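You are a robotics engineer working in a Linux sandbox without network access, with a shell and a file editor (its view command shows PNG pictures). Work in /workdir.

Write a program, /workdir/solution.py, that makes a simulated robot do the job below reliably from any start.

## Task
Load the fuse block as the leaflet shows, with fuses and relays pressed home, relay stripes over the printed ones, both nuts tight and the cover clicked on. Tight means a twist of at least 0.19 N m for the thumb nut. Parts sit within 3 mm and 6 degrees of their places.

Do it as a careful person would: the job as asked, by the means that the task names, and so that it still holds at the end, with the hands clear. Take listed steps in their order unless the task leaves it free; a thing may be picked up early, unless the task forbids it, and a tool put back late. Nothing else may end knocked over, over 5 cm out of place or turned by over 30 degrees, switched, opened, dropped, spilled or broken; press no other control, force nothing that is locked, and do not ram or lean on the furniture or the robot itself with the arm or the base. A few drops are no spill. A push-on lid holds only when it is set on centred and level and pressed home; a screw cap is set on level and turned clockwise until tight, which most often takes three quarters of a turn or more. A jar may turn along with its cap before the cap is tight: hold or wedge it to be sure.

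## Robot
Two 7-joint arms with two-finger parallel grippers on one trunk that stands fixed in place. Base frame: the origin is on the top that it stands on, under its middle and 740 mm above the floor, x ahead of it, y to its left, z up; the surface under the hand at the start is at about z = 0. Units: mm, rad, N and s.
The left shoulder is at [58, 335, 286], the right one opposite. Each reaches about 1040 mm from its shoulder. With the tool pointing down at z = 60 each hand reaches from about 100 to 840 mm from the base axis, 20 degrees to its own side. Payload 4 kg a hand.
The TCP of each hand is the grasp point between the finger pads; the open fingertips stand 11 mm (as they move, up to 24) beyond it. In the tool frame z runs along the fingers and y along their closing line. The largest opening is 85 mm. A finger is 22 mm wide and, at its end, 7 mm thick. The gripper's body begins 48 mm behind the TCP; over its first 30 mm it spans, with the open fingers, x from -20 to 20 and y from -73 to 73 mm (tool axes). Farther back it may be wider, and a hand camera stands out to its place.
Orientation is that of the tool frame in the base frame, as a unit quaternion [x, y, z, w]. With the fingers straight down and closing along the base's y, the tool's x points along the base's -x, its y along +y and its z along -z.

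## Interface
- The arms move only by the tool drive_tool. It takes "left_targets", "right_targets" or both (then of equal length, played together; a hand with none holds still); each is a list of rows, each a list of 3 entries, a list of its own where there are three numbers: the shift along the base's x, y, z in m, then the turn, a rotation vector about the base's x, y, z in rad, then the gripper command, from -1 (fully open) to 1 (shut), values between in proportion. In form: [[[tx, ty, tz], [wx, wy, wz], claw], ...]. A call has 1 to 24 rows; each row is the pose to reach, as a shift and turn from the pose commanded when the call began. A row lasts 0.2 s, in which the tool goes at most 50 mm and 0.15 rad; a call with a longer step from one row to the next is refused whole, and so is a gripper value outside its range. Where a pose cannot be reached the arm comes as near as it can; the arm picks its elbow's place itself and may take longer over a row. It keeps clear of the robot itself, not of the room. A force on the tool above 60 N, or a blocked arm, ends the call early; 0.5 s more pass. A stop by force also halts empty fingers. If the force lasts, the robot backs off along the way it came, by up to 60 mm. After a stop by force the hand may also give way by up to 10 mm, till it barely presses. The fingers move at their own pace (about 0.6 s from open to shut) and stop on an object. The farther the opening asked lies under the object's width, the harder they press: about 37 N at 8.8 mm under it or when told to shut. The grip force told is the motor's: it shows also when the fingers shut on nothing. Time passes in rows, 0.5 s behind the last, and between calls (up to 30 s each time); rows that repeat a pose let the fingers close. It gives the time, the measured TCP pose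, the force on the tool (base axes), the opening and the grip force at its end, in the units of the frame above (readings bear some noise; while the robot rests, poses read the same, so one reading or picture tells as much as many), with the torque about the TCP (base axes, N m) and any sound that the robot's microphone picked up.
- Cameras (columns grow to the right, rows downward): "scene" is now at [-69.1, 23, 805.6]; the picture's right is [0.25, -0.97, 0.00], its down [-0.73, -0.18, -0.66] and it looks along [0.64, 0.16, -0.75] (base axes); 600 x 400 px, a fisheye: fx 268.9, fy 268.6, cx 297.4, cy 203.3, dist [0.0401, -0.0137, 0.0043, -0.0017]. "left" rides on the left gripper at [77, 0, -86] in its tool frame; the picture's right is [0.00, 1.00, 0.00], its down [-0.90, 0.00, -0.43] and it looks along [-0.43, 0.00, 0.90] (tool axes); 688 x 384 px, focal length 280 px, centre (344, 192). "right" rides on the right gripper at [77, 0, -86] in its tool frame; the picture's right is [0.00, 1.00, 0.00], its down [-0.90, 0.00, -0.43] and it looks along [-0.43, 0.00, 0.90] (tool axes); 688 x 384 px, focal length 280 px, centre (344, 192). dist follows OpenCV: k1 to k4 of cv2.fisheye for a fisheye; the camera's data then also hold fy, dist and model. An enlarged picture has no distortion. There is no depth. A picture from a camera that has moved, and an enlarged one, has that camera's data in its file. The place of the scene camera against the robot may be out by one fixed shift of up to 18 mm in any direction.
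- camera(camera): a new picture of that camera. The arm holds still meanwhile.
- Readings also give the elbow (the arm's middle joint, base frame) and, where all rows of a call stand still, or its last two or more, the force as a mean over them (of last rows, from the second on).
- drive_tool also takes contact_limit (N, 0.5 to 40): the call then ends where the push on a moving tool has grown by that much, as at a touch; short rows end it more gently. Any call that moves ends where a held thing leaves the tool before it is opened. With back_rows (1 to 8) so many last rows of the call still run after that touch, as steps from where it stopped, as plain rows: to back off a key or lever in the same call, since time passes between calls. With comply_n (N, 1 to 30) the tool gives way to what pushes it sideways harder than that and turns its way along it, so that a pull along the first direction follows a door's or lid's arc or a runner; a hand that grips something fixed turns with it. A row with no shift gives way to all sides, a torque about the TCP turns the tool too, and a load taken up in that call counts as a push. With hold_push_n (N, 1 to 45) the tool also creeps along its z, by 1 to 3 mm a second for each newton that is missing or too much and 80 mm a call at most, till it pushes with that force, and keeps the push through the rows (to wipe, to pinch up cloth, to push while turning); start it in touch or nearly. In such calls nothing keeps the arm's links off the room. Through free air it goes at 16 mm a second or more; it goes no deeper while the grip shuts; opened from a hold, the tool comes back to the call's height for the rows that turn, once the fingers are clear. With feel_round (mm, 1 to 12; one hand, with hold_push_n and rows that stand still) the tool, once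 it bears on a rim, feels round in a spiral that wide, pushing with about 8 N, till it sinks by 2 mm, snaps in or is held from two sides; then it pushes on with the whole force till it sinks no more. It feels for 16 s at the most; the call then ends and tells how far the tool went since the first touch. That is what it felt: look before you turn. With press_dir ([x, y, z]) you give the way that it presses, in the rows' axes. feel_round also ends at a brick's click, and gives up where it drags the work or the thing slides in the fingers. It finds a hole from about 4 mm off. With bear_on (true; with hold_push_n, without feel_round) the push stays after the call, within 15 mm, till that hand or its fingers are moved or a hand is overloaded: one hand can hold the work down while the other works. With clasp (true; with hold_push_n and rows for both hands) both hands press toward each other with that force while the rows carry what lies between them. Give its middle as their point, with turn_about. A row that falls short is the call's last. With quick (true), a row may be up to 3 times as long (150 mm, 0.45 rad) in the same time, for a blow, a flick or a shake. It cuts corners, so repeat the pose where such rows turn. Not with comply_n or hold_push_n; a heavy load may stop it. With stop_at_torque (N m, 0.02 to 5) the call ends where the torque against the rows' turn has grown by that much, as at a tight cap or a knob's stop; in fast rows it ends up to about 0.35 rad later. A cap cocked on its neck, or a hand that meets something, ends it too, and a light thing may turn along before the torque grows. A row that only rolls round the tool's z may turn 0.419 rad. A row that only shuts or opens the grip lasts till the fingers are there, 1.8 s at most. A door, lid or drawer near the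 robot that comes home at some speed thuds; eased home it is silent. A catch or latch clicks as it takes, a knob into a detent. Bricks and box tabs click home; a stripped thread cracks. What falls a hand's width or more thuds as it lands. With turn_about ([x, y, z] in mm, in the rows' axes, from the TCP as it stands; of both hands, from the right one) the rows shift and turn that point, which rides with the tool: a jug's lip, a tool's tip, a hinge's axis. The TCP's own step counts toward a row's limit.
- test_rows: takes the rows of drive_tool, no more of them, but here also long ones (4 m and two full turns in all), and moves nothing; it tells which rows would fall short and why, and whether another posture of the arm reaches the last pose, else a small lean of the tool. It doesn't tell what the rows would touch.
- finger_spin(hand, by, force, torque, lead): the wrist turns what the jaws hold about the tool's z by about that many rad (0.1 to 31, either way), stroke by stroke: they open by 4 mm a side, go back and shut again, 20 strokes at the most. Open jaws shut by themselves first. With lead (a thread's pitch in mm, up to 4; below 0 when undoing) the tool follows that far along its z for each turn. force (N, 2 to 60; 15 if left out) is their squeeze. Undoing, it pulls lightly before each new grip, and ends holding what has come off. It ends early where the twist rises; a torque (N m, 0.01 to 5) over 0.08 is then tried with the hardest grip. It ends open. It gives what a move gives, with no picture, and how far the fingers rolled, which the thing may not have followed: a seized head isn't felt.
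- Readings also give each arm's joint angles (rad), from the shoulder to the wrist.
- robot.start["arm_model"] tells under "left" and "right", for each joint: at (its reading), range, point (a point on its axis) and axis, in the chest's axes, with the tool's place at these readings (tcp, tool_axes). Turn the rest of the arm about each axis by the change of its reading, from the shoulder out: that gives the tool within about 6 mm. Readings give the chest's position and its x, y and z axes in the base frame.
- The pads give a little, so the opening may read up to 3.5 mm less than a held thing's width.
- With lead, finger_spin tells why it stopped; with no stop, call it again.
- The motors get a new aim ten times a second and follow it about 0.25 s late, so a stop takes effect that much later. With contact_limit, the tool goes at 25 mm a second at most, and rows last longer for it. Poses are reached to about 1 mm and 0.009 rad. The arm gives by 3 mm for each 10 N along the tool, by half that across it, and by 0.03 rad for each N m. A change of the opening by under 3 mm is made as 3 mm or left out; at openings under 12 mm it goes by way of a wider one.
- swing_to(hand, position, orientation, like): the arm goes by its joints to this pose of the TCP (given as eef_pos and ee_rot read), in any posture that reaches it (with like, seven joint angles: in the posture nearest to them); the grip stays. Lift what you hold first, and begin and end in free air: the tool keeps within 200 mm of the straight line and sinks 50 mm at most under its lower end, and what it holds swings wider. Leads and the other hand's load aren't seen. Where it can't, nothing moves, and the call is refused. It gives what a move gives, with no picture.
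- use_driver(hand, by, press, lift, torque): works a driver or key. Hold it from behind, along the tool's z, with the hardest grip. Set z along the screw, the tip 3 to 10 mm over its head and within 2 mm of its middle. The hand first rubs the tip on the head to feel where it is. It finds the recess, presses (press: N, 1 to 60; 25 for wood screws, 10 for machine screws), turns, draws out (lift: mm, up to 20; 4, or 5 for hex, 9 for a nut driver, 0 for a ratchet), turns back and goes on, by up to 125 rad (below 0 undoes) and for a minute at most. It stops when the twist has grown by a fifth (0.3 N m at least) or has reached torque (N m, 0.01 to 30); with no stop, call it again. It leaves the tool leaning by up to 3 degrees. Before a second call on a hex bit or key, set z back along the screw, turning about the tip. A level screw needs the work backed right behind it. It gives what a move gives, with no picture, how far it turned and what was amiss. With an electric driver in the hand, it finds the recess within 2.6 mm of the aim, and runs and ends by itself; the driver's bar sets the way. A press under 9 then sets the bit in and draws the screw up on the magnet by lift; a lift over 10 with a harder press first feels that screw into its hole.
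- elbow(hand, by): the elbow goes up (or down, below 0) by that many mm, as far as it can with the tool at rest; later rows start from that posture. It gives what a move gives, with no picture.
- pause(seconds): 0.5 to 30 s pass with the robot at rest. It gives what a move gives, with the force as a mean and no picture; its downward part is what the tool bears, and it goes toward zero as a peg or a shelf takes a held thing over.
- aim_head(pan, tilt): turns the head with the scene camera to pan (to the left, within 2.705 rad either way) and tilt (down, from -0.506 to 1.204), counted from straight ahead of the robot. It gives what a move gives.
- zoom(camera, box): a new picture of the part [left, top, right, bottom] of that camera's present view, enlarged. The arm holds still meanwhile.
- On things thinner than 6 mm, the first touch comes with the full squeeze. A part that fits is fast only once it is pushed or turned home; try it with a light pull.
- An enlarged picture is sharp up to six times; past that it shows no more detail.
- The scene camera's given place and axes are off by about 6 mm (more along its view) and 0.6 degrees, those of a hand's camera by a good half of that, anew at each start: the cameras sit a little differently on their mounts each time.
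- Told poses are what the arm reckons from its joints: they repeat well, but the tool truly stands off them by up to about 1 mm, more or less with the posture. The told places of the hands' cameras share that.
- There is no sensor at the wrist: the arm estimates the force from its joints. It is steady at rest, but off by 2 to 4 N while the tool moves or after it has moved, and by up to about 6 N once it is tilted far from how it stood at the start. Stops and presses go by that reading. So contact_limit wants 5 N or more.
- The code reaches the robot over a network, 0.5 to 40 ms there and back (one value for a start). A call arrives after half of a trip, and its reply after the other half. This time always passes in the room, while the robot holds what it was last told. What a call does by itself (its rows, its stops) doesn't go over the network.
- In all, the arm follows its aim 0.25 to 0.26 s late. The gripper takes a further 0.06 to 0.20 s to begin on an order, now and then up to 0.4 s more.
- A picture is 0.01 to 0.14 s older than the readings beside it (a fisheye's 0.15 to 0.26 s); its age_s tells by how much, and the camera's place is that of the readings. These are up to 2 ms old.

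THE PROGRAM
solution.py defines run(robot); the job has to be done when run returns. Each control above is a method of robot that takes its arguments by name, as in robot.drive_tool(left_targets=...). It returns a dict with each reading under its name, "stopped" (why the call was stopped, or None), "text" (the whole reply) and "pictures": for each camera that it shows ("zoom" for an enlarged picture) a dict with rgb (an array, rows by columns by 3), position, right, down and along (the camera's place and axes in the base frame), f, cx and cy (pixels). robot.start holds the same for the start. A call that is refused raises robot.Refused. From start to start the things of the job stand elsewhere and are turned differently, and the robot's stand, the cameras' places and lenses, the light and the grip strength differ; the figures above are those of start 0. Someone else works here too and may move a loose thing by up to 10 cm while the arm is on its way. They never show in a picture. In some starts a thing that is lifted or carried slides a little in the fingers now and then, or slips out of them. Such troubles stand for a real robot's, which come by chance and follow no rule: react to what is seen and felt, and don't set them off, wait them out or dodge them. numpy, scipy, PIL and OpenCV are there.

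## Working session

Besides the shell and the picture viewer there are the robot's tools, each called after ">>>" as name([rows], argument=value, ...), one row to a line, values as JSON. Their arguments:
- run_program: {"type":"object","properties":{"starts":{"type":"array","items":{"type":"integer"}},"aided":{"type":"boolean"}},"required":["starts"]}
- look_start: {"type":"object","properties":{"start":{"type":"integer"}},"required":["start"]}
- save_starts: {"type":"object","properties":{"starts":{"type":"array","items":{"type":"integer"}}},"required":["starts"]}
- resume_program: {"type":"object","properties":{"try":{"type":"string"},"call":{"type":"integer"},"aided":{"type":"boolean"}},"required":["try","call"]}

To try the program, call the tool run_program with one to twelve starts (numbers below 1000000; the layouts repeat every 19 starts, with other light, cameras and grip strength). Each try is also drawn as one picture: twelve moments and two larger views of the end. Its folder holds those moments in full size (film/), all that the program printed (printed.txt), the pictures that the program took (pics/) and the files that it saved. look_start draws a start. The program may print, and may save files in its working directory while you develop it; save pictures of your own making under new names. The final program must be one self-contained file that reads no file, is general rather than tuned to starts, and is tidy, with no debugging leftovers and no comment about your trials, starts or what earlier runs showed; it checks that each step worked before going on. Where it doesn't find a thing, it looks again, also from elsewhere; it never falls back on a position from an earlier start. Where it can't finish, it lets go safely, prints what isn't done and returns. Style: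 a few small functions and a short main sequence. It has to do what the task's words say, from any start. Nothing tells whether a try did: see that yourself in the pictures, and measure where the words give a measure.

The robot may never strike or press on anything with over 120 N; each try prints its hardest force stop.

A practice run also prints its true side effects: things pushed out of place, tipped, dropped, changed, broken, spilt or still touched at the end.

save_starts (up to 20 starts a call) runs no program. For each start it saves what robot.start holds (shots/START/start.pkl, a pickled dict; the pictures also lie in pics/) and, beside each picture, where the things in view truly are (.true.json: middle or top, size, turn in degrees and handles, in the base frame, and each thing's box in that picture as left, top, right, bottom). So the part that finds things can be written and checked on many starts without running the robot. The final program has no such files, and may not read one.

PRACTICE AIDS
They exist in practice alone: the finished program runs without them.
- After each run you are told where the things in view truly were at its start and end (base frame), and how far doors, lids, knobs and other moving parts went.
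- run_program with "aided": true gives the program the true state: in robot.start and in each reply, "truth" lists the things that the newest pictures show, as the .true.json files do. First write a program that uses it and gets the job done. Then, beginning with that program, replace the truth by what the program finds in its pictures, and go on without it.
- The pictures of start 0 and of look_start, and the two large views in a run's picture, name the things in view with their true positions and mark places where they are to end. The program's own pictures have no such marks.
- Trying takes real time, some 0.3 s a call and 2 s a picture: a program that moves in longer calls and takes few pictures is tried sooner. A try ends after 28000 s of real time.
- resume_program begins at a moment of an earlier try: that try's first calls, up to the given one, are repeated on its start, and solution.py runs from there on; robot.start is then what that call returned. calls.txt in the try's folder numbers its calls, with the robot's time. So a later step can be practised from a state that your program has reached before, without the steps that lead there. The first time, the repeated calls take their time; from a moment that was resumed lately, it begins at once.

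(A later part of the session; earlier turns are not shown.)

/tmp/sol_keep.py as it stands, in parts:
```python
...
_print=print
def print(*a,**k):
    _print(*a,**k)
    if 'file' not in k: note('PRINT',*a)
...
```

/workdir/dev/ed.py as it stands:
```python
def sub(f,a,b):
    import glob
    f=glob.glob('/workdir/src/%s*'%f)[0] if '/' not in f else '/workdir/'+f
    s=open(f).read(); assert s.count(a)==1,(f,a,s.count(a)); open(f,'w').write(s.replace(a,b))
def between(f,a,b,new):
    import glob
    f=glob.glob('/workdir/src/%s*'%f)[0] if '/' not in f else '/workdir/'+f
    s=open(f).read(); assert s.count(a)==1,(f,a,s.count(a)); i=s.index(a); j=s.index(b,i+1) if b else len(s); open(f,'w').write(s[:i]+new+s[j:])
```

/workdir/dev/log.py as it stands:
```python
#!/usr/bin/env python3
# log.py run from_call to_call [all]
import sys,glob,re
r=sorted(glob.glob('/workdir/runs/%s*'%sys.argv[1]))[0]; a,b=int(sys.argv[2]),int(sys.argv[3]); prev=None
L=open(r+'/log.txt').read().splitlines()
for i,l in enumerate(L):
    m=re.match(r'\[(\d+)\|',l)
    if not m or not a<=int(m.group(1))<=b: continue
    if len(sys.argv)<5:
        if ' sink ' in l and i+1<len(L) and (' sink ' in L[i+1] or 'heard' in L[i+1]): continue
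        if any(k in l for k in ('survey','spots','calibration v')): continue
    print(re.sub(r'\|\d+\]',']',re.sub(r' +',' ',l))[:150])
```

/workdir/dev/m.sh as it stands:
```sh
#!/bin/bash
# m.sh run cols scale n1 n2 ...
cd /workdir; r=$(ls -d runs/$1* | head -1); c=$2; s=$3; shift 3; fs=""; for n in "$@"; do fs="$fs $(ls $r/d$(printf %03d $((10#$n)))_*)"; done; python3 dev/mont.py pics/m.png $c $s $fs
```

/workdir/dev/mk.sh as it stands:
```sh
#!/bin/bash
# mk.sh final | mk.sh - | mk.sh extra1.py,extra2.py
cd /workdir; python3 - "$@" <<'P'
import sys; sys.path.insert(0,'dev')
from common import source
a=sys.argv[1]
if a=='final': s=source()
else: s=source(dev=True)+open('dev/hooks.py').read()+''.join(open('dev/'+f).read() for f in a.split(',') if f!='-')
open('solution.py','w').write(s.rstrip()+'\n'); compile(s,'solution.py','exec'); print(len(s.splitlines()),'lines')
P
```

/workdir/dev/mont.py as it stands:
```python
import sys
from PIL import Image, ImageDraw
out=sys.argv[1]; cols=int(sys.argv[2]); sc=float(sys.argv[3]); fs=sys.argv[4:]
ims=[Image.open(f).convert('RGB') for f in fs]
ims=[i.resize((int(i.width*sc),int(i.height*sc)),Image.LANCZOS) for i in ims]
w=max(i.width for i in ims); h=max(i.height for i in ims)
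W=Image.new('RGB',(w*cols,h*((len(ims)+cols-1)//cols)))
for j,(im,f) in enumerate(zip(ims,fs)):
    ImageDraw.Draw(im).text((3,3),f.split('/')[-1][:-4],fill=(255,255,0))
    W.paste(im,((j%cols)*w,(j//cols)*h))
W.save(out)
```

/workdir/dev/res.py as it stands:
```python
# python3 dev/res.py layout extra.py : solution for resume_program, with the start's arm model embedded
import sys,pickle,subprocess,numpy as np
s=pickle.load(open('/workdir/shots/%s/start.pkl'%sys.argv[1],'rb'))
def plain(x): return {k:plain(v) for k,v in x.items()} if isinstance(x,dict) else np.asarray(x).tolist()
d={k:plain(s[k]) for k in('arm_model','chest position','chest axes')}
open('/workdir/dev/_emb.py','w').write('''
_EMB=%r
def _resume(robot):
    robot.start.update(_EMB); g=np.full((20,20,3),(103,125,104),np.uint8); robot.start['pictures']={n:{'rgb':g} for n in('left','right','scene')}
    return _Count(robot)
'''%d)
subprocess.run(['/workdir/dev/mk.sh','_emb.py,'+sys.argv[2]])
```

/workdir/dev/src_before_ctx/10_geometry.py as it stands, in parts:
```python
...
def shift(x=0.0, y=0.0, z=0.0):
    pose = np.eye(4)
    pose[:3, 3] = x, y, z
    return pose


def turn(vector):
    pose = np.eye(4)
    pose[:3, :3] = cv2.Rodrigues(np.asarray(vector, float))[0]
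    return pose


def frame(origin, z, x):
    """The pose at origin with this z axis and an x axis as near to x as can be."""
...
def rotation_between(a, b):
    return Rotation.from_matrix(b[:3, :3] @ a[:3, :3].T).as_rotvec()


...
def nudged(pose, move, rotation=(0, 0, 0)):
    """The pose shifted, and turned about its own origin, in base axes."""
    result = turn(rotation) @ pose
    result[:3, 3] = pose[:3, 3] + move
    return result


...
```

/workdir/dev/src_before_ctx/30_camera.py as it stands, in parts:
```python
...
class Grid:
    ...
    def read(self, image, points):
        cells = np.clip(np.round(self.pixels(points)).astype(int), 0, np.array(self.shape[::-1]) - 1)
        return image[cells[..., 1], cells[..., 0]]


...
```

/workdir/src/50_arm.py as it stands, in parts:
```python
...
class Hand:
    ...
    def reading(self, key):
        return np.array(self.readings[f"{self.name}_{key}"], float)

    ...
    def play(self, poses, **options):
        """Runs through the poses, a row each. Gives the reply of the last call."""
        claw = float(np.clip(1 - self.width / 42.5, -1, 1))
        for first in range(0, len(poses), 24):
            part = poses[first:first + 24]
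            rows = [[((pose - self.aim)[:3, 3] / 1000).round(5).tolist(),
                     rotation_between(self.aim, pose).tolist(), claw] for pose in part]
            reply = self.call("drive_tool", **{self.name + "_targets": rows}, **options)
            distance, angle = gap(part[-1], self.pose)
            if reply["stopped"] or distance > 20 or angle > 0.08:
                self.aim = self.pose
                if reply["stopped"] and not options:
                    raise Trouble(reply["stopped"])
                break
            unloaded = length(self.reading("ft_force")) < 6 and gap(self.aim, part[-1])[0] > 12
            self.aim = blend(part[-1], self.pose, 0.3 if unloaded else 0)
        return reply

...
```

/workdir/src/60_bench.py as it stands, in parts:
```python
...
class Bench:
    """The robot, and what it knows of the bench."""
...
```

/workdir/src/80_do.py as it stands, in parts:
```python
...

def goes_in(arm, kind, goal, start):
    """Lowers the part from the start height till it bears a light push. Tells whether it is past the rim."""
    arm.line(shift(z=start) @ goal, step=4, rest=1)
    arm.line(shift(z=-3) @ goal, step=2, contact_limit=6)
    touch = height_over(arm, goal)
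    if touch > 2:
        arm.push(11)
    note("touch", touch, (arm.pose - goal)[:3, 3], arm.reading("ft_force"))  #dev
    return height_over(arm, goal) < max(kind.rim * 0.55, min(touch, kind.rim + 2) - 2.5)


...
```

```bash
cd /workdir; python3 dev/log.py 033_start24 20 330 | cut -c1-140
```

```text
[41] calibrated [array([336.76, -54.21, 0. ]), array([338.87, -52.43, 0. ])] [ 10.78 -12.78 -1.81]
[46] examine d003 q 0.99 at [240.6 303.5 4.6] up [1. 0. 0.] 472.22 0.84924865 0
[46] PLAN yellow fuse 1 right w 30.0 m 6 z [-0. -0. -1.] landing None
[52] pick d004 q 0.93 at [242.9 305.2 4.4] up [1. 0. 0.] 1 [ 1. 0. -0.]
[63] in hand d005 q 0.83 at [319.4 378.5 137.9] up [0. 0. 1.] [-0.3 -0.9 1.3 -0.3 1.4 0.4]
[77] block d006 q 0.96 [-0.6 1.2 0. 0.1 0.1 0.2]
[77] in hand d007 q 0.73 at [ 369.1 -146.9 81.2] up [0. 0. 1.] [-1.5 0.3 -0.1 0.3 0.1 0.1]
[80] call left drive_tool stopped in row 12 (left hand): CONTACT
[81] touch 8.69 [ 0.48 -0.37 4.99] [0.3 1.7 7.9]
[83] pressed 0 [ 0.47 -1.15 2.08] [-3. 6.3 26.6]
[86] block d008 q 0.96 [ 0.2 0.4 -0. 0.2 -0.1 -0.2]
[86] seated d009 q 0.65 at [ 367.5 -145.7 36.1] up [0. 0. 1.] [-0. -0. 3. 0. 0. 0.]
[89] call left drive_tool stopped in row 4 (left hand): CONTACT
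[93] block d010 q 0.92 [-0.4 -0.4 -0. 0.3 0.1 0. ]
[93] seated d011 q 0.65 at [ 368.1 -146. 35.7] up [0. 0. 1.] [-0. -0. 2.6 0. 0. 0. ]
[93] PRINT yellow fuse 1: the part is not home
[104] block d013 q 0.94 [-0.7 1.1 0.4 0.2 -0.1 0.1]
[104] seated d014 q 0.52 at [ 367.9 -145.9 36.8] up [0. 0. 1.] [ 0. -0. 3.5 0. 0. 0. ]
[107] call left drive_tool stopped in row 9 (left hand): CONTACT
[111] block d015 q 0.94 [ 0.1 -0.1 -0. 0.3 0. 0. ]
[111] seated d016 q 0.62 at [ 368.2 -145.8 35.7] up [0. 0. 1.] [-0. -0. 2.5 0. 0. 0. ]
[111] PRINT yellow fuse 1: the part is not home
[122] block d018 q 0.97 [-0.7 1.5 0.3 0.2 -0.1 0.2]
[122] seated d019 q 0.55 at [ 367.7 -146. 36.4] up [0. 0. 1.] [ 0. -0. 3.1 0. 0. 0. ]
[125] call left drive_tool stopped in row 9 (left hand): CONTACT
[126] call left drive_tool heard: snap
[129] block d020 q 0.93 [-0.1 -0.3 0. 0.3 -0. 0. ]
[129] seated d021 q 0.62 at [ 368.1 -146.1 32.8] up [0. 0. 1.] [-0. -0. -0.3 0. -0. 0. ]
[139] examine d023 q 0.99 at [164.8 -15.9 4.6] up [1. 0. 0.] 450.56 0.808401 0
[139] PLAN red fuse 2 right w 30.0 m 6 z [ 0. 0. -1.] landing None
[146] pick d024 q 0.84 at [166.7 -13.8 4.5] up [1. 0. 0.] 1 [ 1. -0. -0.]
[158] in hand d025 q 0.84 at [174.1 226.8 137.3] up [1. 0. 0.] [ 0.1 0. -0.2 0. -1.7 0.1]
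[173] block d026 q 0.94 [-0.5 1.5 0.4 0.2 -0.1 0.1]
[173] in hand d027 q 0.71 at [ 368.4 -126.8 80.9] up [0. 0. 1.] [-1.7 0.3 -0.5 0.1 -0.4 0.2]
[176] call left drive_tool stopped in row 13 (left hand): CONTACT
[177] touch 6.29 [ 0.68 -0.43 3.89] [-1.1 2.1 9.6]
[179] pressed 0 [ 0.49 -0.84 2.17] [-5.3 6.7 25.9]
[182] block d028 q 0.92 [-0.2 0.1 0. 0.2 0. -0.1]
[182] seated d029 q 0.65 at [ 367.8 -126.4 36.9] up [0. 0. 1.] [ 0. -0. 3.7 0. 0. 0. ]
[185] call left drive_tool stopped in row 4 (left hand): CONTACT
[189] block d030 q 0.93 [0. 0.5 0.2 0.2 0. 0. ]
[189] seated d031 q 0.61 at [ 367.4 -126.3 36.3] up [0. 0. 1.] [ 0. -0. 2.9 -0. 0. 0. ]
[189] PRINT red fuse 2: the part is not home
[200] block d033 q 0.99 [-0.9 1. 0.2 0.2 -0.2 0.1]
[200] seated d034 q 0.63 at [ 367.4 -126.3 37.7] up [0. 0. 1.] [ 0. -0. 4.6 0. 0. -0. ]
[203] call left drive_tool stopped in row 9 (left hand): CONTACT
[207] block d035 q 0.95 [ 0.1 -0. 0.4 0.2 0. 0.1]
[207] seated d036 q 0.7 at [ 367.6 -126.2 36.2] up [0. 0. 1.] [ 0. -0. 2.8 -0. 0. 0. ]
[207] PRINT red fuse 2: the part is not home
[218] block d038 q 0.97 [-0.7 1.1 0.4 0.2 -0.2 0.2]
[218] seated d039 q 0.64 at [ 367.7 -126.2 37.8] up [0. 0. 1.] [ 0. -0. 4.5 0. 0. 0. ]
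[221] call left drive_tool stopped in row 9 (left hand): CONTACT
[225] block d040 q 0.95 [ 0.2 -0. -0. 0.2 0.1 0.1]
[225] seated d041 q 0.67 at [ 367.9 -126. 36. ] up [0. 0. 1.] [ 0. -0. 2.7 -0. 0. 0. ]
[225] PRINT red fuse 2: the part is not home
[236] block d043 q 0.97 [-0.7 1.4 0.2 0.2 -0.3 0.1]
[236] seated d044 q 0.59 at [ 367.5 -126.3 37.6] up [0. 0. 1.] [ 0. -0. 4.6 0. 0. -0. ]
[239] call left drive_tool stopped in row 9 (left hand): CONTACT
[240] call left drive_tool heard: snap
[243] block d045 q 0.95 [ 0.1 -0.2 0.3 0.2 0. 0.1]
[243] seated d046 q 0.7 at [ 368. -126.2 33.1] up [0. 0. 1.] [ 0. 0. -0.1 0. 0. -0. ]
[253] examine d048 q 0.93 at [438.8 40. 4.6] up [1. 0. 0.] 453.47 0.8368201 0
[253] PLAN green fuse 3 left w 34.3 m 3 z [ 0. 0. -1.] landing (array([530., 239., 5.]), array([1., 0., 0.]))
[256] pick d049 q 0.88 at [438.6 39.7 4.6] up [1. 0. 0.] 1 [ 1. 0. -0.]
[273] examine d051 q 0.98 at [529.3 248.6 4.6] up [1. 0. 0.] 466.85 0.8558261 0
[273] PLAN green fuse 3 left w 30.0 m 6 z [ 0. -0. -1.] landing None
[276] pick d052 q 0.9 at [529.3 248.9 4.7] up [1. 0. 0.] 1 [ 1. 0. -0.]
[279] PRINT green fuse 3: the fingers missed the part
[289] examine d054 q 0.97 at [602.5 257.1 4.6] up [1. 0. 0.] 462.23 0.8367611 0
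[289] PLAN green fuse 3 left w 30.0 m 6 z [ 0. -0. -1.] landing (array([538., 242., 5.]), array([1., 0., 0.]))
[293] pick d055 q 0.89 at [602.8 257. 4.7] up [1. 0. 0.] 1 [ 1. -0. -0.]
[311] examine d057 q 0.98 at [ 229.2 -131.8 4.6] up [1. 0. 0.] 464.81 0.8481888 0
[311] PLAN green fuse 3 right w 30.0 m 6 z [ 0. -0. -1.] landing None
[318] pick d058 q 0.82 at [ 231.3 -129.8 4.4] up [1. 0. 0.] 1 [ 1. -0. -0.]
[330] in hand d059 q 0.88 at [173.8 226.4 138.7] up [0. 0. 1.] [ 1.1 -0.2 0.4 -0.7 1.1 0.1]
```

```bash
cd /workdir; python3 dev/log.py 033_start29 150 200 | cut -c1-140;  python3 dev/log.py 033_start28 255 290 | cut -c1-140; for r in runs/033_*; do grep -hE "pressed" $r/log.txt | head -9 | sed -E 's/ +/ /g; s/\[[0-9]+\|[0-9]+\] pressed//' | awk '{printf "%s", $1} END{print ""}'; done; sed -n 150,162p runs/033_start29/calls.txt
```

```text
[154] block d016 q 0.95 [ 1.7 1.1 -0.2 0.4 -0.1 -0.4]
[154] in hand d017 q 0.69 at [298.8 187.6 79.8] up [0. 0. 1.] [ 3. 0.2 -0.5 0.1 0.1 0.2]
[157] call right drive_tool stopped in row 9 (right hand): CONTACT
[158] touch 14.17 [-0.04 0.68 7.77] [-1.3 -0.5 3.5]
[160] pressed 0 [-5.5 -1.02 5.07] [-6.7 -8. 25.7]
[163] block d018 q 0.95 [-0.6 -1.2 0.3 0.2 -0.2 0.1]
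[163] seated d019 q 0.61 at [298.3 190.7 35.6] up [0. 0. 1.] [ 0. 0. 3.1 -0. 0. 0. ]
[166] call right drive_tool stopped in row 4 (right hand): CONTACT
[170] block d020 q 0.96 [ 0.1 0.3 1. 0.2 -0.1 0. ]
[170] seated d021 q 0.65 at [298.5 190.6 36. ] up [0. 0. 1.] [0. 0. 2.8 0. 0. 0. ]
[170] PRINT red fuse 2: the part is not home
[181] block d023 q 0.97 [ 0.5 0.2 0.3 0.1 -0.2 -0.4]
[181] seated d024 q 0.67 at [298.7 190.8 36.3] up [0. 0. 1.] [ 0. 0. 3. -0. 0. 0.]
[184] call right drive_tool stopped in row 9 (right hand): CONTACT
[188] block d025 q 0.94 [-0.2 -0.1 0.2 0.2 -0.1 -0. ]
[188] seated d026 q 0.68 at [298.6 191. 36.2] up [0. 0. 1.] [ 0. 0. 2.9 -0. 0. 0. ]
[188] PRINT red fuse 2: the part is not home
[199] block d028 q 0.99 [ 0.6 0. 0.5 0.1 -0.1 -0.4]
[199] seated d029 q 0.63 at [298.6 190.8 36.7] up [0. 0. 1.] [ 0. 0. 3.1 -0. 0. 0. ]
[258] block d033 q 0.97 [ 0.3 -0.4 0.8 -0. 0.1 1.5]
[258] in hand d034 q 0.72 at [ 408.6 -239.1 80.8] up [0. 0. 1.] [ 1.3 -1. 0. 0.3 0.4 -0. ]
[261] call left drive_tool stopped in row 13 (left hand): CONTACT
[262] touch 7.3 [ 0.36 -0.04 4.5 ] [-0.2 3.6 4.9]
[264] pressed 0 [-1.99 0.07 1.88] [-4.6 9.7 26.6]
[267] block d035 q 0.99 [ 1.5 1.9 -0.9 0.3 -0.3 -0.2]
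[267] seated d036 q 0.68 at [ 406.9 -237.7 35.6] up [0. 0. 1.] [-0. -0. 2.8 0. 0. 0. ]
[270] call left drive_tool stopped in row 4 (left hand): CONTACT
[274] block d037 q 0.96 [-0.8 -1.2 0.6 0.2 0. 0. ]
[274] seated d038 q 0.59 at [ 408.2 -238.5 37.1] up [0. 0. 1.] [ 0. -0. 3.7 -0. 0. 0. ]
[274] PRINT blue fuse 4: the part is not home
[286] block d040 q 0.96 [ 0.8 0.4 0.7 -0. -0. 1.4]
[286] seated d041 q 0.75 at [ 407.9 -238.4 36.4] up [0. 0. 1.] [-0. -0. 2.5 0. -0. -0. ]
[289] call left drive_tool stopped in row 9 (left hand): CONTACT
011110111
000101110
111011110
111001011
100101111
011100001
010110111
111100011
010011111
010011011
110011111
111111110
150 270.1 s drive_tool
151 271.2 s drive_tool
152 271.2 s zoom
153 272.3 s drive_tool
154 274.2 s drive_tool
155 276.6 s drive_tool
156 277.6 s drive_tool
157 278.7 s drive_tool
158 280.8 s drive_tool
159 282.6 s drive_tool
160 283.5 s drive_tool
161 283.6 s zoom
162 285.2 s drive_tool
```

```bash
cd /workdir; cat > dev/y7.py <<'P'
def run(robot):
    R=_resume(robot); b=Bench(R); arm=min(b.arms,key=lambda a:a.opening); arm.width=18
    p0=arm.pose; vert=frame(p0[:3,3],-Z,p0[:3,0])
    def show(tag): print(tag,'d',(arm.pose-p0)[:3,3],'tilt',np.degrees(rotation_between(vert,arm.pose)),'F',arm.reading('ft_force'),'M',arm.reading('moment'),'clicks',arm.clicks)
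    show('start'); arm.play([arm.aim]*3); show('rest')
    for k in range(14):
        f=arm.reading('ft_force'); side=-(arm.pose-p0)[:3,3]*(1,1,0)
        dz=np.clip((30-f[2])*.3,-1,2.5)
        aim=nudged(arm.aim,side-dz*Z); arm.play([aim]*3); show(k)
        if arm.clicks: break
    print('cmd',(arm.aim-p0)[:3,3])
P
python3 dev/res.py 10 y7.py
```

```text
1645 lines
```

>>> resume_program(try="033_start29", call=156)

```text
start 29: the program ran to its end; ended at 287 s after 10 calls; force stops 0; side effects: blade fuse is still touched; picture: runs/034_start29/film.png
truly, at the start (base frame, mm): fuse block middle [330.0, 120.0, 23.0], turned -90.0 degrees; main fuse link middle [185.0, -166.0, 8.0], turned -82.0 degrees; fuse puller middle [250.0, 24.0, 19.0], turned 180.0 degrees; yellow fuse middle [202.0, 240.0, 5.0], turned 156.0 degrees; red fuse middle [239.0, 154.0, 5.0], turned 102.0 degrees; green fuse middle [192.0, 69.0, 5.0], turned -133.0 degrees; blue fuse middle [403.0, 261.0, 5.0], turned 60.0 degrees; yellow fuse middle [529.0, 403.0, 5.0], turned -35.0 degrees; orange fuse middle [473.0, 253.0, 5.0], turned 81.0 degrees; green fuse middle [488.0, 124.0, 5.0], turned 172.0 degrees; red fuse middle [402.0, 432.0, 5.0], turned -61.0 degrees; blue fuse middle [354.0, 261.0, 5.0], turned 100.0 degrees; relay middle [141.0, -14.0, 14.0], turned 104.0 degrees; relay middle [166.0, 130.0, 14.0], turned -46.0 degrees; relay middle [471.0, -55.0, 14.0], turned 119.0 degrees; thumb nut middle [202.0, -4.0, 7.0], turned -58.0 degrees
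truly, at the end (base frame, mm): fuse block middle [330.0, 120.0, 23.0], turned -90.0 degrees; main fuse link middle [185.0, -166.0, 8.0], turned -82.0 degrees; yellow fuse middle [202.0, 240.0, 5.0], turned 156.0 degrees; red fuse middle [239.0, 154.0, 5.0], turned 102.0 degrees; green fuse middle [192.0, 69.0, 5.0], turned -133.0 degrees; blue fuse middle [403.0, 261.0, 5.0], turned 60.0 degrees; yellow fuse middle [299.0, 212.0, 27.0], turned -90.0 degrees; orange fuse middle [473.0, 253.0, 5.0], turned 81.0 degrees; green fuse middle [488.0, 124.0, 5.0], turned 172.0 degrees; red fuse middle [299.0, 192.0, 27.0], turned -90.0 degrees; blue fuse middle [354.0, 261.0, 5.0], turned 100.0 degrees; relay middle [141.0, -14.0, 14.0], turned 104.0 degrees; relay middle [166.0, 130.0, 14.0], turned -46.0 degrees; relay middle [471.0, -55.0, 14.0], turned 119.0 degrees; thumb nut middle [202.0, -4.0, 7.0], turned -58.0 degrees; thumb nut middle [353.0, -206.0, 7.0], turned -40.0 degrees
start d [0. 0. 0.] tilt [-0.24 -0.08  0.  ] F [-2.5 -0.1  9.1] M [-0.15 -0.13  0.14] clicks 0
rest d [0.1 0.  0. ] tilt [-0.24 -0.08  0.  ] F [-2.6  0.   9.2] M [-0.15 -0.14  0.13] clicks 0
0 d [0.1 0.2 0. ] tilt [-0.32 -0.16  0.  ] F [-3.5 -1.9 14.2] M [-0.27 -0.14  0.11] clicks 0
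1 d [ 0.1  0.5 -0.3] tilt [-0.32 -0.16  0.  ] F [-3.4 -2.6 17. ] M [-0.33 -0.08  0.11] clicks 0
2 d [-0.5  1.7 -0.8] tilt [-0.   -0.32  0.  ] F [-4.3 -1.9 20.6] M [-0.26 -0.15  0.11] clicks 0
3 d [-1.   1.9 -2. ] tilt [ 0.4  -0.24  0.16] F [-3.4 -2.  19.9] M [0.06 0.18 0.13] clicks 0
4 d [-0.2  0.8 -9.6] tilt [0.81 0.32 0.16] F [-4.1  3.4  8.7] M [0.15 0.11 0.33] clicks 0
5 d [ -0.2   0.7 -10. ] tilt [0.89 0.24 0.32] F [-4.5  3.5 12.5] M [0.1  0.14 0.31] clicks 0
6 d [ -0.4   0.8 -14.3] tilt [0.89 0.24 0.32] F [-3.6  5.5 11.1] M [0.06 0.17 0.24] clicks 1
cmd [  1.6  -5.8 -17.5]
```

```bash
cd /workdir; cat > dev/y7.py <<'P'
def run(robot):
    R=_resume(robot); b=Bench(R); arm=min(b.arms,key=lambda a:a.opening); arm.width=0
    p0=arm.pose; vert=frame(p0[:3,3],-Z,p0[:3,0])
    def show(tag): print(tag,'d',(arm.pose-p0)[:3,3],'tilt',np.degrees(rotation_between(vert,arm.pose)),'F',arm.reading('ft_force'),'M',arm.reading('moment'),'clicks',arm.clicks)
    show('start'); arm.play([arm.aim]*3); show('rest')
    for k in range(20):
        f=arm.reading('ft_force'); side=-(arm.pose-p0)[:3,3]*(1,1,0)+f*(.15,.15,0)
        dz=np.clip((40-f[2])*.3,-1,1.2)
        aim=nudged(arm.aim,side-dz*Z); arm.play([aim]*3); show(k)
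        if arm.clicks: break
    print('cmd',(arm.aim-p0)[:3,3])
P
python3 dev/res.py 10 y7.py; sed -n 160,168p runs/033_start29/calls.txt
```

```text
1645 lines
160 283.5 s drive_tool
161 283.6 s zoom
162 285.2 s drive_tool
163 286.0 s drive_tool
164 287.3 s drive_tool
165 289.8 s drive_tool
166 290.8 s drive_tool
167 292.3 s drive_tool
168 292.4 s zoom
```

>>> resume_program(try="033_start29", call=164)

```text
start 29: the program ran to its end; ended at 312 s after 23 calls; force stops 0; side effects: blade fuse is still touched; picture: runs/035_start29/film.png
truly, at the start (base frame, mm): fuse block middle [330.0, 120.0, 23.0], turned -90.0 degrees; main fuse link middle [185.0, -166.0, 8.0], turned -82.0 degrees; fuse puller middle [250.0, 24.0, 19.0], turned 180.0 degrees; yellow fuse middle [202.0, 240.0, 5.0], turned 156.0 degrees; red fuse middle [239.0, 154.0, 5.0], turned 102.0 degrees; green fuse middle [192.0, 69.0, 5.0], turned -133.0 degrees; blue fuse middle [403.0, 261.0, 5.0], turned 60.0 degrees; yellow fuse middle [529.0, 403.0, 5.0], turned -35.0 degrees; orange fuse middle [473.0, 253.0, 5.0], turned 81.0 degrees; green fuse middle [488.0, 124.0, 5.0], turned 172.0 degrees; red fuse middle [402.0, 432.0, 5.0], turned -61.0 degrees; blue fuse middle [354.0, 261.0, 5.0], turned 100.0 degrees; relay middle [141.0, -14.0, 14.0], turned 104.0 degrees; relay middle [166.0, 130.0, 14.0], turned -46.0 degrees; relay middle [471.0, -55.0, 14.0], turned 119.0 degrees; thumb nut middle [202.0, -4.0, 7.0], turned -58.0 degrees
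truly, at the end (base frame, mm): fuse block middle [330.0, 119.0, 23.0], turned -90.0 degrees; main fuse link middle [185.0, -166.0, 8.0], turned -82.0 degrees; yellow fuse middle [202.0, 240.0, 5.0], turned 156.0 degrees; red fuse middle [239.0, 154.0, 5.0], turned 102.0 degrees; green fuse middle [192.0, 69.0, 5.0], turned -133.0 degrees; blue fuse middle [403.0, 261.0, 5.0], turned 60.0 degrees; yellow fuse middle [299.0, 211.0, 27.0], turned -90.0 degrees; orange fuse middle [473.0, 253.0, 5.0], turned 81.0 degrees; green fuse middle [488.0, 124.0, 5.0], turned 172.0 degrees; red fuse middle [299.0, 181.0, 34.0], turned -90.0 degrees; blue fuse middle [354.0, 261.0, 5.0], turned 100.0 degrees; relay middle [141.0, -14.0, 14.0], turned 104.0 degrees; relay middle [166.0, 130.0, 14.0], turned -46.0 degrees; relay middle [471.0, -55.0, 14.0], turned 119.0 degrees; thumb nut middle [202.0, -4.0, 7.0], turned -58.0 degrees; thumb nut middle [353.0, -206.0, 7.0], turned -40.0 degrees
start d [0. 0. 0.] tilt [0.16 0.16 0.  ] F [-1.9  1.9  2.7] M [-0.05 -0.13  0.02] clicks 0
rest d [-0.1 -1.3  0.3] tilt [0.16 0.16 0.  ] F [-2.9  1.8  1.5] M [-0.1  -0.23  0.  ] clicks 0
0 d [-0.2  0.  -1.1] tilt [0.08 0.08 0.  ] F [-1.  -0.4  2.8] M [ 0.1  -0.12  0.04] clicks 0
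1 d [-0.5  0.2 -1.7] tilt [0.08 0.24 0.  ] F [-0.4 -0.3  3.3] M [0.08 0.01 0.02] clicks 0
2 d [-0.6  0.9 -2.4] tilt [0.24 0.08 0.  ] F [-1.5  0.2  2.8] M [ 0.05 -0.15  0.01] clicks 0
3 d [-0.4  0.9 -2.6] tilt [0.41 0.24 0.08] F [-1.6  1.8  2.4] M [ 0.16 -0.05  0.02] clicks 0
4 d [-0.4  0.9 -2.6] tilt [0.32 0.16 0.08] F [-2.   1.3  4.2] M [ 0.11 -0.03  0.02] clicks 0
5 d [-0.4  0.8 -2.7] tilt [0.57 0.08 0.08] F [-2.2  1.9  6.9] M [ 0.1  -0.04  0.  ] clicks 0
6 d [-0.4  0.8 -2.8] tilt [0.57 0.08 0.08] F [-1.9  3.1  8.2] M [0.09 0.01 0.01] clicks 0
7 d [-0.2  1.  -2.9] tilt [0.57 0.08 0.08] F [-2.   2.7  9.7] M [0.07 0.   0.  ] clicks 0
8 d [-0.1  1.  -3.1] tilt [0.81 0.16 0.08] F [-2.2  3.5 10.8] M [0.06 0.01 0.01] clicks 0
9 d [ 0.   1.4 -3.9] tilt [ 0.81 -0.    0.08] F [-2.   3.1 13.4] M [0.09 0.04 0.02] clicks 0
10 d [ 0.   1.3 -4. ] tilt [ 0.89 -0.08  0.08] F [-1.1  3.9 13.4] M [0.13 0.01 0.02] clicks 0
11 d [ 0.   1.2 -4. ] tilt [ 1.05 -0.08  0.08] F [-1.3  4.3 16.1] M [0.1  0.03 0.02] clicks 0
12 d [ 0.   1.1 -4. ] tilt [ 1.22 -0.09  0.08] F [-1.3  5.5 17. ] M [0.13 0.03 0.02] clicks 0
13 d [ 0.  1. -4.] tilt [ 1.05 -0.08  0.08] F [-1.5  4.9 18.7] M [0.09 0.03 0.02] clicks 0
14 d [ 0.   1.2 -4.3] tilt [ 1.21 -0.25  0.08] F [ 0.   5.  18.9] M [0.16 0.09 0.04] clicks 0
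15 d [-0.2  1.3 -4.5] tilt [ 1.38 -0.25  0.08] F [ 1.   6.  19.7] M [0.2  0.2  0.04] clicks 0
16 d [ 0.   1.6 -4.9] tilt [ 1.3  -0.17  0.08] F [-1.1  5.9 21.8] M [0.09 0.11 0.04] clicks 0
17 d [-0.1  1.7 -5. ] tilt [ 1.38 -0.25  0.08] F [-0.3  6.8 23. ] M [0.06 0.09 0.04] clicks 0
18 d [ 0.   1.6 -5. ] tilt [ 1.46 -0.33  0.24] F [-1.5  7.1 24.7] M [0.06 0.11 0.03] clicks 0
19 d [-0.1  1.8 -5.3] tilt [ 1.54 -0.41  0.24] F [-0.8  7.4 25.3] M [0.07 0.04 0.04] clicks 0
cmd [-0.23  1.06 -6.2 ]
```

```bash
cd /workdir; dev/m.sh 033_start29 2 1 17 19 21 26; ls runs/035_start29 runs/035_start29/film
```

```text
runs/035_start29:
calls.txt
film
film.png
log.txt
pics
printed.txt
solution.py

runs/035_start29/film:
00_276s.png
01_276s.png
02_288s.png
03_288s.png
04_288s.png
05_288s.png
06_304s.png
07_304s.png
08_304s.png
09_304s.png
10_312s.png
11_312s.png
```

View /workdir/pics/m.png

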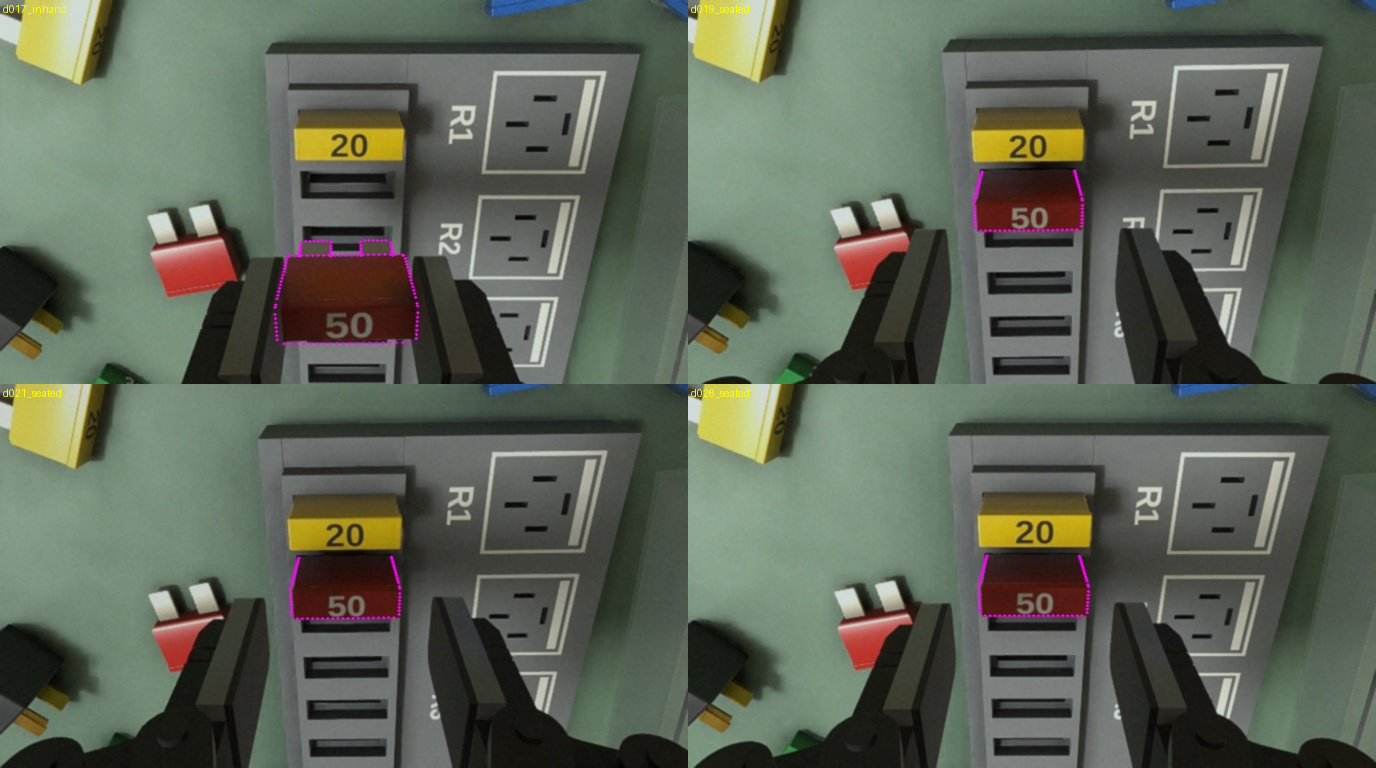

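View /workdir/runs/035_start29/film.png

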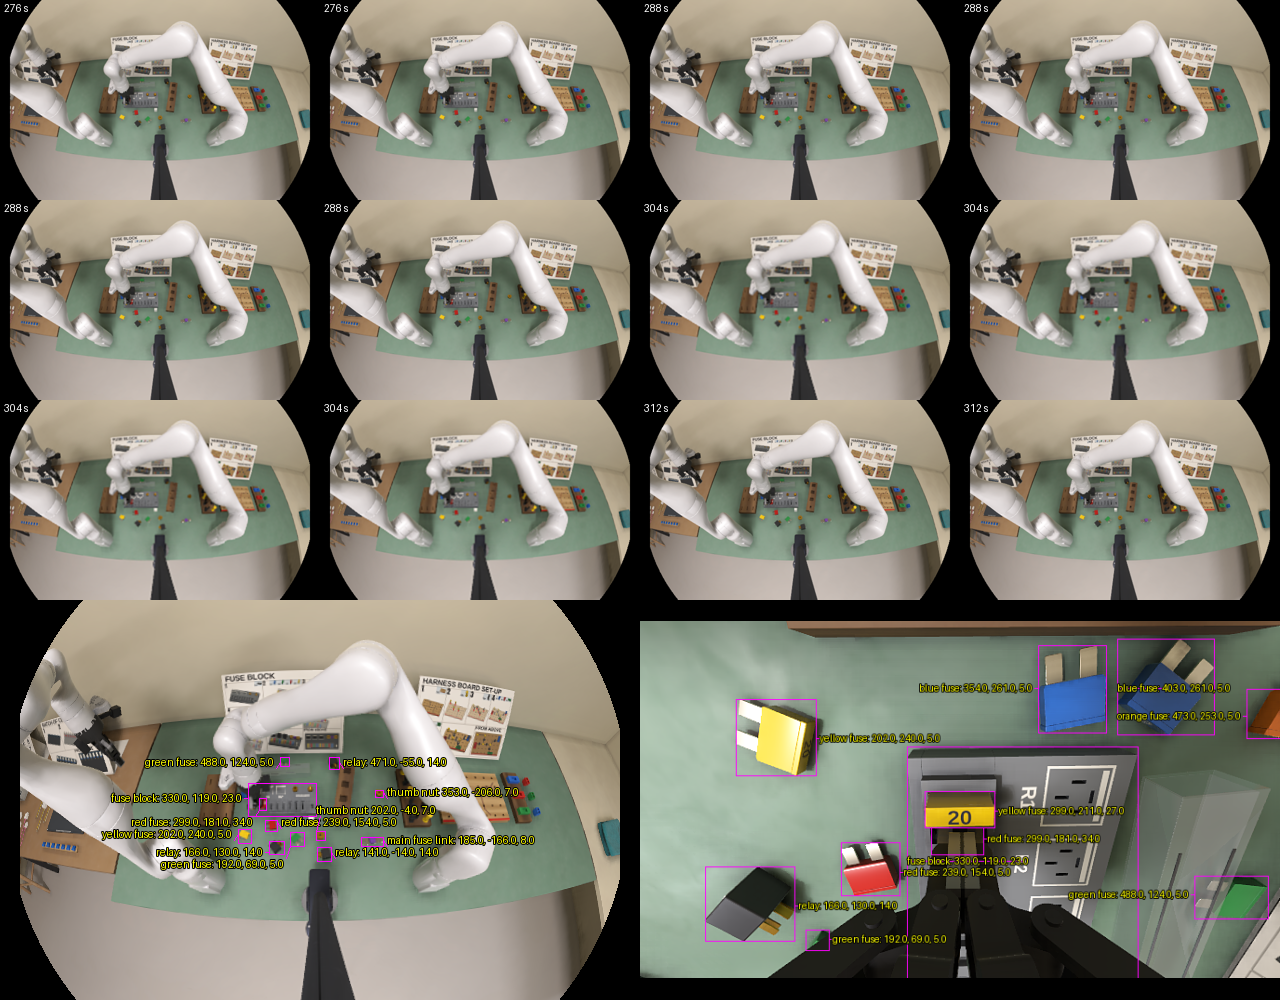

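```bash
cd /workdir; for r in runs/033_*; do python3 - $r <<'P'
import sys,re
L=open(sys.argv[1]+'/log.txt').read().splitlines()
name=None;out=[]
for l in L:
    if 'PLAN' in l: name=l.split('PLAN ')[1][:14]; t=[]; ih=None
    if ' in hand ' in l: ih=re.findall(r'\[([^\]]*)\]',l)[-1].split()
    if '] touch ' in l: t.append('%s>%s'%(l.split()[2],re.findall(r'\[([^\]]*)\]',l)[1].split()[2]))
    if '] felt' in l: t.append('felt')
    if '] pressed' in l and 'fuse' in name and 'pull' not in name: out.append('%s:%s'%(l.split()[2],','.join(t)))
print(sys.argv[1][-2:],*out)
P
done
```

```text
21 0:8.12>5.52 1:7.65>5.45 1:6.99>5.79 1:7.27>4.57 1:6.91>4.11 0:5.81>3.61 1:5.35>2.75 1:3.83>3.43 1:8.32>5.92
24 0:8.69>4.99 0:6.29>3.89 0:7.85>5.95 1:6.94>5.64 0:3.23>2.83 1:6.51>5.71 1:7.57>6.27 1:6.55>4.65 0:5.31>3.21
27 1:5.56>4.56 1:8.83>5.13 1:13.96>10.46 0:4.32>4.12 1:6.58>5.18 1:7.76>5.56
28 1:8.16>5.96 1:6.3>4.7 1:3.78>3.28 0:7.3>4.5 0:11.69>11.69,10.79>4.89 1:8.17>8.07,11.56>5.46 0:6.19>4.69 1:7.34>6.94,7.45>6.85,felt 1:8.38>7.08,6.8>6.3
29 1:16.76>16.66,3.92>3.82 0:14.17>7.77 0:5.35>4.85 1:14.3>14.3,4.59>4.49 0:6.91>5.31 1:6.33>5.23 1:7.45>5.15 1:3.67>2.87
30 0:4.38>2.08 1:13.8>13.7,4.5>3.8 1:9.11>6.21 1:7.25>4.85 0:2.99>2.59 0:2.96>1.86 0:4.65>2.45 0:7.82>5.12 1:5.28>4.18
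31 0:7.48>4.68 1:7.62>4.82 0:8.25>5.55 1:5.54>3.24 1:6.0>4.8 0:8.02>4.12 1:8.07>5.77 1:8.83>5.43
32 1:15.64>15.54,3.94>3.94 1:8.62>6.02 1:4.98>4.38 1:4.8>4.6 0:5.84>4.74 0:8.37>5.57 0:7.49>4.89 1:4.08>3.38
33 0:3.55>2.65 1:7.84>5.14 0:15.57>15.07,11.01>10.91,felt 0:5.9>3.2 1:4.75>3.35 1:6.68>3.78 1:15.27>15.07,4.4>3.1 1:7.91>7.81,10.69>4.79 1:7.71>5.01
35 0:4.34>4.34 1:7.48>4.18 0:6.09>5.79 0:4.77>4.77 1:7.12>4.22 1:12.92>9.42 0:3.66>2.96 1:6.68>4.18 1:3.86>3.66
36 1:7.18>3.68 1:8.36>5.26 0:6.49>5.29 0:8.04>7.04,8.63>8.63,felt,19.66>19.66,8.57>5.17 1:8.36>7.46,9.98>9.88,felt,34.14>34.34,27.92>28.02,felt,28.14>28.04,8.93>8.63,felt 1:5.17>5.17 1:5.91>3.31 1:3.04>2.94 1:4.79>4.79
37 1:14.72>14.62,3.92>3.82 1:7.74>5.54 1:9.67>6.77 1:7.43>4.93 1:7.82>7.42,9.48>9.48,felt,16.86>16.86,4.07>3.87 1:7.49>5.39 1:9.58>6.18 1:6.98>4.98 0:15.75>15.75,3.94>3.64
```

```bash
cd /workdir; cat > /tmp/e.py <<'P'
from ed import *
sub('50','if reply["stopped"] or distance > 20 or angle > 0.08:','if reply["stopped"] or distance > 35 or angle > 0.08:')
sub('80','def goes_in(','''def press(arm, force, sways=()):
    """Pushes the held part down till it clicks, or up to the force; then sways it by so many mm in turn.

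    Under load the arm gives sideways, which would tip the part, so each step steers the tool back.
    """
    line, clicks = arm.pose, arm.clicks

    def step(sway):
        aside = (line @ shift(x=sway) - arm.pose)[:3, 3] * (1, 1, 0)
        down = np.clip(0.5 * (force + 2 - arm.reading("ft_force")[2]), -1, 3)
        arm.play([nudged(arm.aim, aside - down * Z)] * 2)
        note("  step", sway, (arm.pose - line)[:3, 3], arm.reading("ft_force"), (arm.aim - line)[:3, 3], arm.clicks - clicks)  #dev

    for _ in range(12):
        if arm.clicks == clicks and arm.reading("ft_force")[2] < force:
            step(0)
    for sway in sways:
        if arm.clicks == clicks:
            step(sway)
    arm.line(nudged(arm.aim, (arm.pose - arm.aim)[:3, 3]))


def goes_in(''')
P
PYTHONPATH=dev python3 /tmp/e.py; cat > dev/y7.py <<'P'
def run(robot):
    R=_resume(robot); b=Bench(R); arm=min(b.arms,key=lambda a:a.opening); arm.width=18
    global note
    note=lambda *a:_print(*a)
    press(arm,24,(1.5,3,4.5,1.5,-1.5,-3,-4.5,0)); print('end',arm.reading('ft_force'))
P
python3 dev/res.py 5 y7.py; for s in 24 30 31 33 35 21; do echo $s $(grep -m1 -n "touch" runs/033_start$s/log.txt | cut -c1-70) $(grep -m1 "block d006" runs/033_start$s/log.txt | cut -c1-10) zooms $(grep zoom runs/033_start$s/calls.txt | awk '$1>66 && $1<90{print $1}'); done
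```

```text
1661 lines
24 20:[81|157] touch 8.69 [ 0.48 -0.37 4.99] [0.3 1.7 7.9] [77|150] b zooms 77 86
30 20:[77|157] touch 4.38 [0.56 0.05 2.08] [-0.7 -3.3 11.1] [73|150] b zooms 73 82 89
31 20:[77|152] touch 7.48 [0.85 0.49 4.68] [-0.2 -3.9 10.6] [73|145] b zooms 73 82 89
33 20:[75|160] touch 3.55 [0.59 0.31 2.65] [-2. -3. 12.9] [71|153] b zooms 71 80 87
35 20:[78|159] touch 4.34 [0.57 0.19 4.34] [-0.6 -3.5 11.4] [74|152] b zooms 74 83
21 20:[82|162] touch 8.12 [0.56 0.32 5.52] [-0.1 -2.5 11.3] [78|155] b zooms 67 78 87
```

>>> resume_program(try="033_start24", call=80)

```text
start 24: the program ran to its end; ended at 163 s after 9 calls; force stops 0; side effects: blade fuse is still touched; picture: runs/036_start24/film.png
truly, at the start (base frame, mm): fuse block middle [337.0, -53.0, 23.0], turned 90.0 degrees; main fuse link middle [579.0, -316.0, 8.0], turned -27.0 degrees; fuse puller middle [228.0, -353.0, 19.0], turned 0.0 degrees; yellow fuse middle [246.0, 308.0, 5.0], turned 29.0 degrees; red fuse middle [168.0, -9.0, 5.0], turned 62.0 degrees; green fuse middle [230.0, -124.0, 5.0], turned 84.0 degrees; blue fuse middle [314.0, 263.0, 5.0], turned 173.0 degrees; yellow fuse middle [104.0, -84.0, 5.0], turned -42.0 degrees; orange fuse middle [432.0, 251.0, 5.0], turned -105.0 degrees; green fuse middle [439.0, 47.0, 5.0], turned 92.0 degrees; red fuse middle [473.0, 53.0, 5.0], turned 165.0 degrees; blue fuse middle [108.0, 76.0, 5.0], turned -125.0 degrees; relay middle [432.0, -321.0, 14.0], turned -32.0 degrees; relay middle [173.0, -230.0, 14.0], turned 76.0 degrees; relay middle [432.0, -213.0, 14.0], turned -177.0 degrees; thumb nut middle [293.0, -345.0, 7.0], turned -1.0 degrees
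truly, at the end (base frame, mm): fuse block middle [337.0, -53.0, 23.0], turned 90.0 degrees; main fuse link middle [579.0, -316.0, 8.0], turned -27.0 degrees; fuse puller middle [228.0, -353.0, 19.0], turned 0.0 degrees; red fuse middle [168.0, -9.0, 5.0], turned 62.0 degrees; green fuse middle [230.0, -124.0, 5.0], turned 84.0 degrees; blue fuse middle [314.0, 263.0, 5.0], turned 173.0 degrees; yellow fuse middle [104.0, -84.0, 5.0], turned -42.0 degrees; orange fuse middle [432.0, 251.0, 5.0], turned -105.0 degrees; green fuse middle [439.0, 47.0, 5.0], turned 92.0 degrees; red fuse middle [473.0, 53.0, 5.0], turned 165.0 degrees; blue fuse middle [108.0, 76.0, 5.0], turned -125.0 degrees; relay middle [432.0, -321.0, 14.0], turned -32.0 degrees; relay middle [173.0, -230.0, 14.0], turned 76.0 degrees; relay middle [432.0, -213.0, 14.0], turned -177.0 degrees; thumb nut middle [293.0, -345.0, 7.0], turned -1.0 degrees; thumb nut middle [247.0, -198.0, 7.0], turned -5.0 degrees
  step 0 [ 0.1 -0.1 -0.5] [0.8 0.3 4.6] [ 0.  0. -3.] 0
  step 0 [ 0.  -0.3 -3.6] [0.1 1.3 6.2] [-0.1  0.1 -6. ] 0
  step 0 [ 0.  -0.2 -3.9] [-0.3  1.3  8.9] [-0.1  0.4 -9. ] 0
  step 0 [ 0.   0.2 -5. ] [-1.   2.5 13. ] [ -0.1   0.6 -12. ] 0
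  step 0 [ 0.   0.1 -5.8] [-1.1  3.2 16. ] [ -0.1   0.4 -15. ] 0
  call left drive_tool heard: snap
  step 0 [ 0.1  0.1 -9.8] [-2.7  3.1 15.4] [ -0.1   0.3 -18. ] 1
end [-0.5  0.3  3.3]
PRINT end [-0.5  0.3  3.3]
```

>>> resume_program(try="033_start31", call=76)

```text
start 31: the program ran to its end; ended at 158 s after 8 calls; force stops 0; side effects: blade fuse is still touched; picture: runs/037_start31/film.png
truly, at the start (base frame, mm): fuse block middle [320.0, 46.0, 23.0], turned -86.0 degrees; main fuse link middle [506.0, -254.0, 8.0], turned -17.0 degrees; fuse puller middle [168.0, 21.0, 19.0], turned 5.0 degrees; yellow fuse middle [472.0, 194.0, 5.0], turned -64.0 degrees; red fuse middle [79.0, 133.0, 5.0], turned 69.0 degrees; green fuse middle [343.0, 302.0, 26.0], turned -90.0 degrees; blue fuse middle [481.0, 262.0, 5.0], turned 8.0 degrees; yellow fuse middle [172.0, 205.0, 5.0], turned -46.0 degrees; orange fuse middle [195.0, 69.0, 5.0], turned 101.0 degrees; green fuse middle [419.0, 136.0, 5.0], turned 14.0 degrees; red fuse middle [398.0, 349.0, 5.0], turned 27.0 degrees; blue fuse middle [329.0, 392.0, 5.0], turned -143.0 degrees; relay middle [169.0, -127.0, 14.0], turned 165.0 degrees; relay middle [227.0, -230.0, 14.0], turned 105.0 degrees; relay middle [318.0, -265.0, 14.0], turned -68.0 degrees; thumb nut middle [126.0, -206.0, 7.0], turned -134.0 degrees
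truly, at the end (base frame, mm): fuse block middle [320.0, 45.0, 23.0], turned -86.0 degrees; main fuse link middle [506.0, -254.0, 8.0], turned -17.0 degrees; yellow fuse middle [283.0, 134.0, 27.0], turned -87.0 degrees; red fuse middle [79.0, 133.0, 5.0], turned 69.0 degrees; green fuse middle [343.0, 302.0, 26.0], turned -90.0 degrees; blue fuse middle [481.0, 262.0, 5.0], turned 8.0 degrees; yellow fuse middle [172.0, 205.0, 5.0], turned -46.0 degrees; orange fuse middle [195.0, 69.0, 5.0], turned 101.0 degrees; green fuse middle [419.0, 136.0, 5.0], turned 14.0 degrees; red fuse middle [398.0, 349.0, 5.0], turned 27.0 degrees; blue fuse middle [329.0, 392.0, 5.0], turned -143.0 degrees; relay middle [169.0, -127.0, 14.0], turned 165.0 degrees; relay middle [227.0, -230.0, 14.0], turned 105.0 degrees; relay middle [318.0, -265.0, 14.0], turned -68.0 degrees; thumb nut middle [126.0, -206.0, 7.0], turned -134.0 degrees; thumb nut middle [220.0, -31.0, 7.0], turned 81.0 degrees
  step 0 [ 0.5  0.2 -0.9] [ 1.  -1.2 -1.2] [ 0.  0. -3.] 0
  step 0 [ 0.3  0.1 -1. ] [ 1.  -1.6  4.4] [-0.5 -0.2 -6. ] 0
  step 0 [ 0.3  0.3 -2.2] [ 0.4 -2.7  7.6] [-0.8 -0.3 -9. ] 0
  step 0 [ 0.5  0.2 -2.8] [ 0.  -3.8 10.6] [ -1.1  -0.6 -12. ] 0
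  call right drive_tool heard: snap
  step 0 [-0.1  0.1 -7.3] [ 1.7 -3.1 10.3] [ -1.6  -0.8 -15. ] 1
end [ 1.1  0.2 -3.5]
PRINT end [ 1.1  0.2 -3.5]
```

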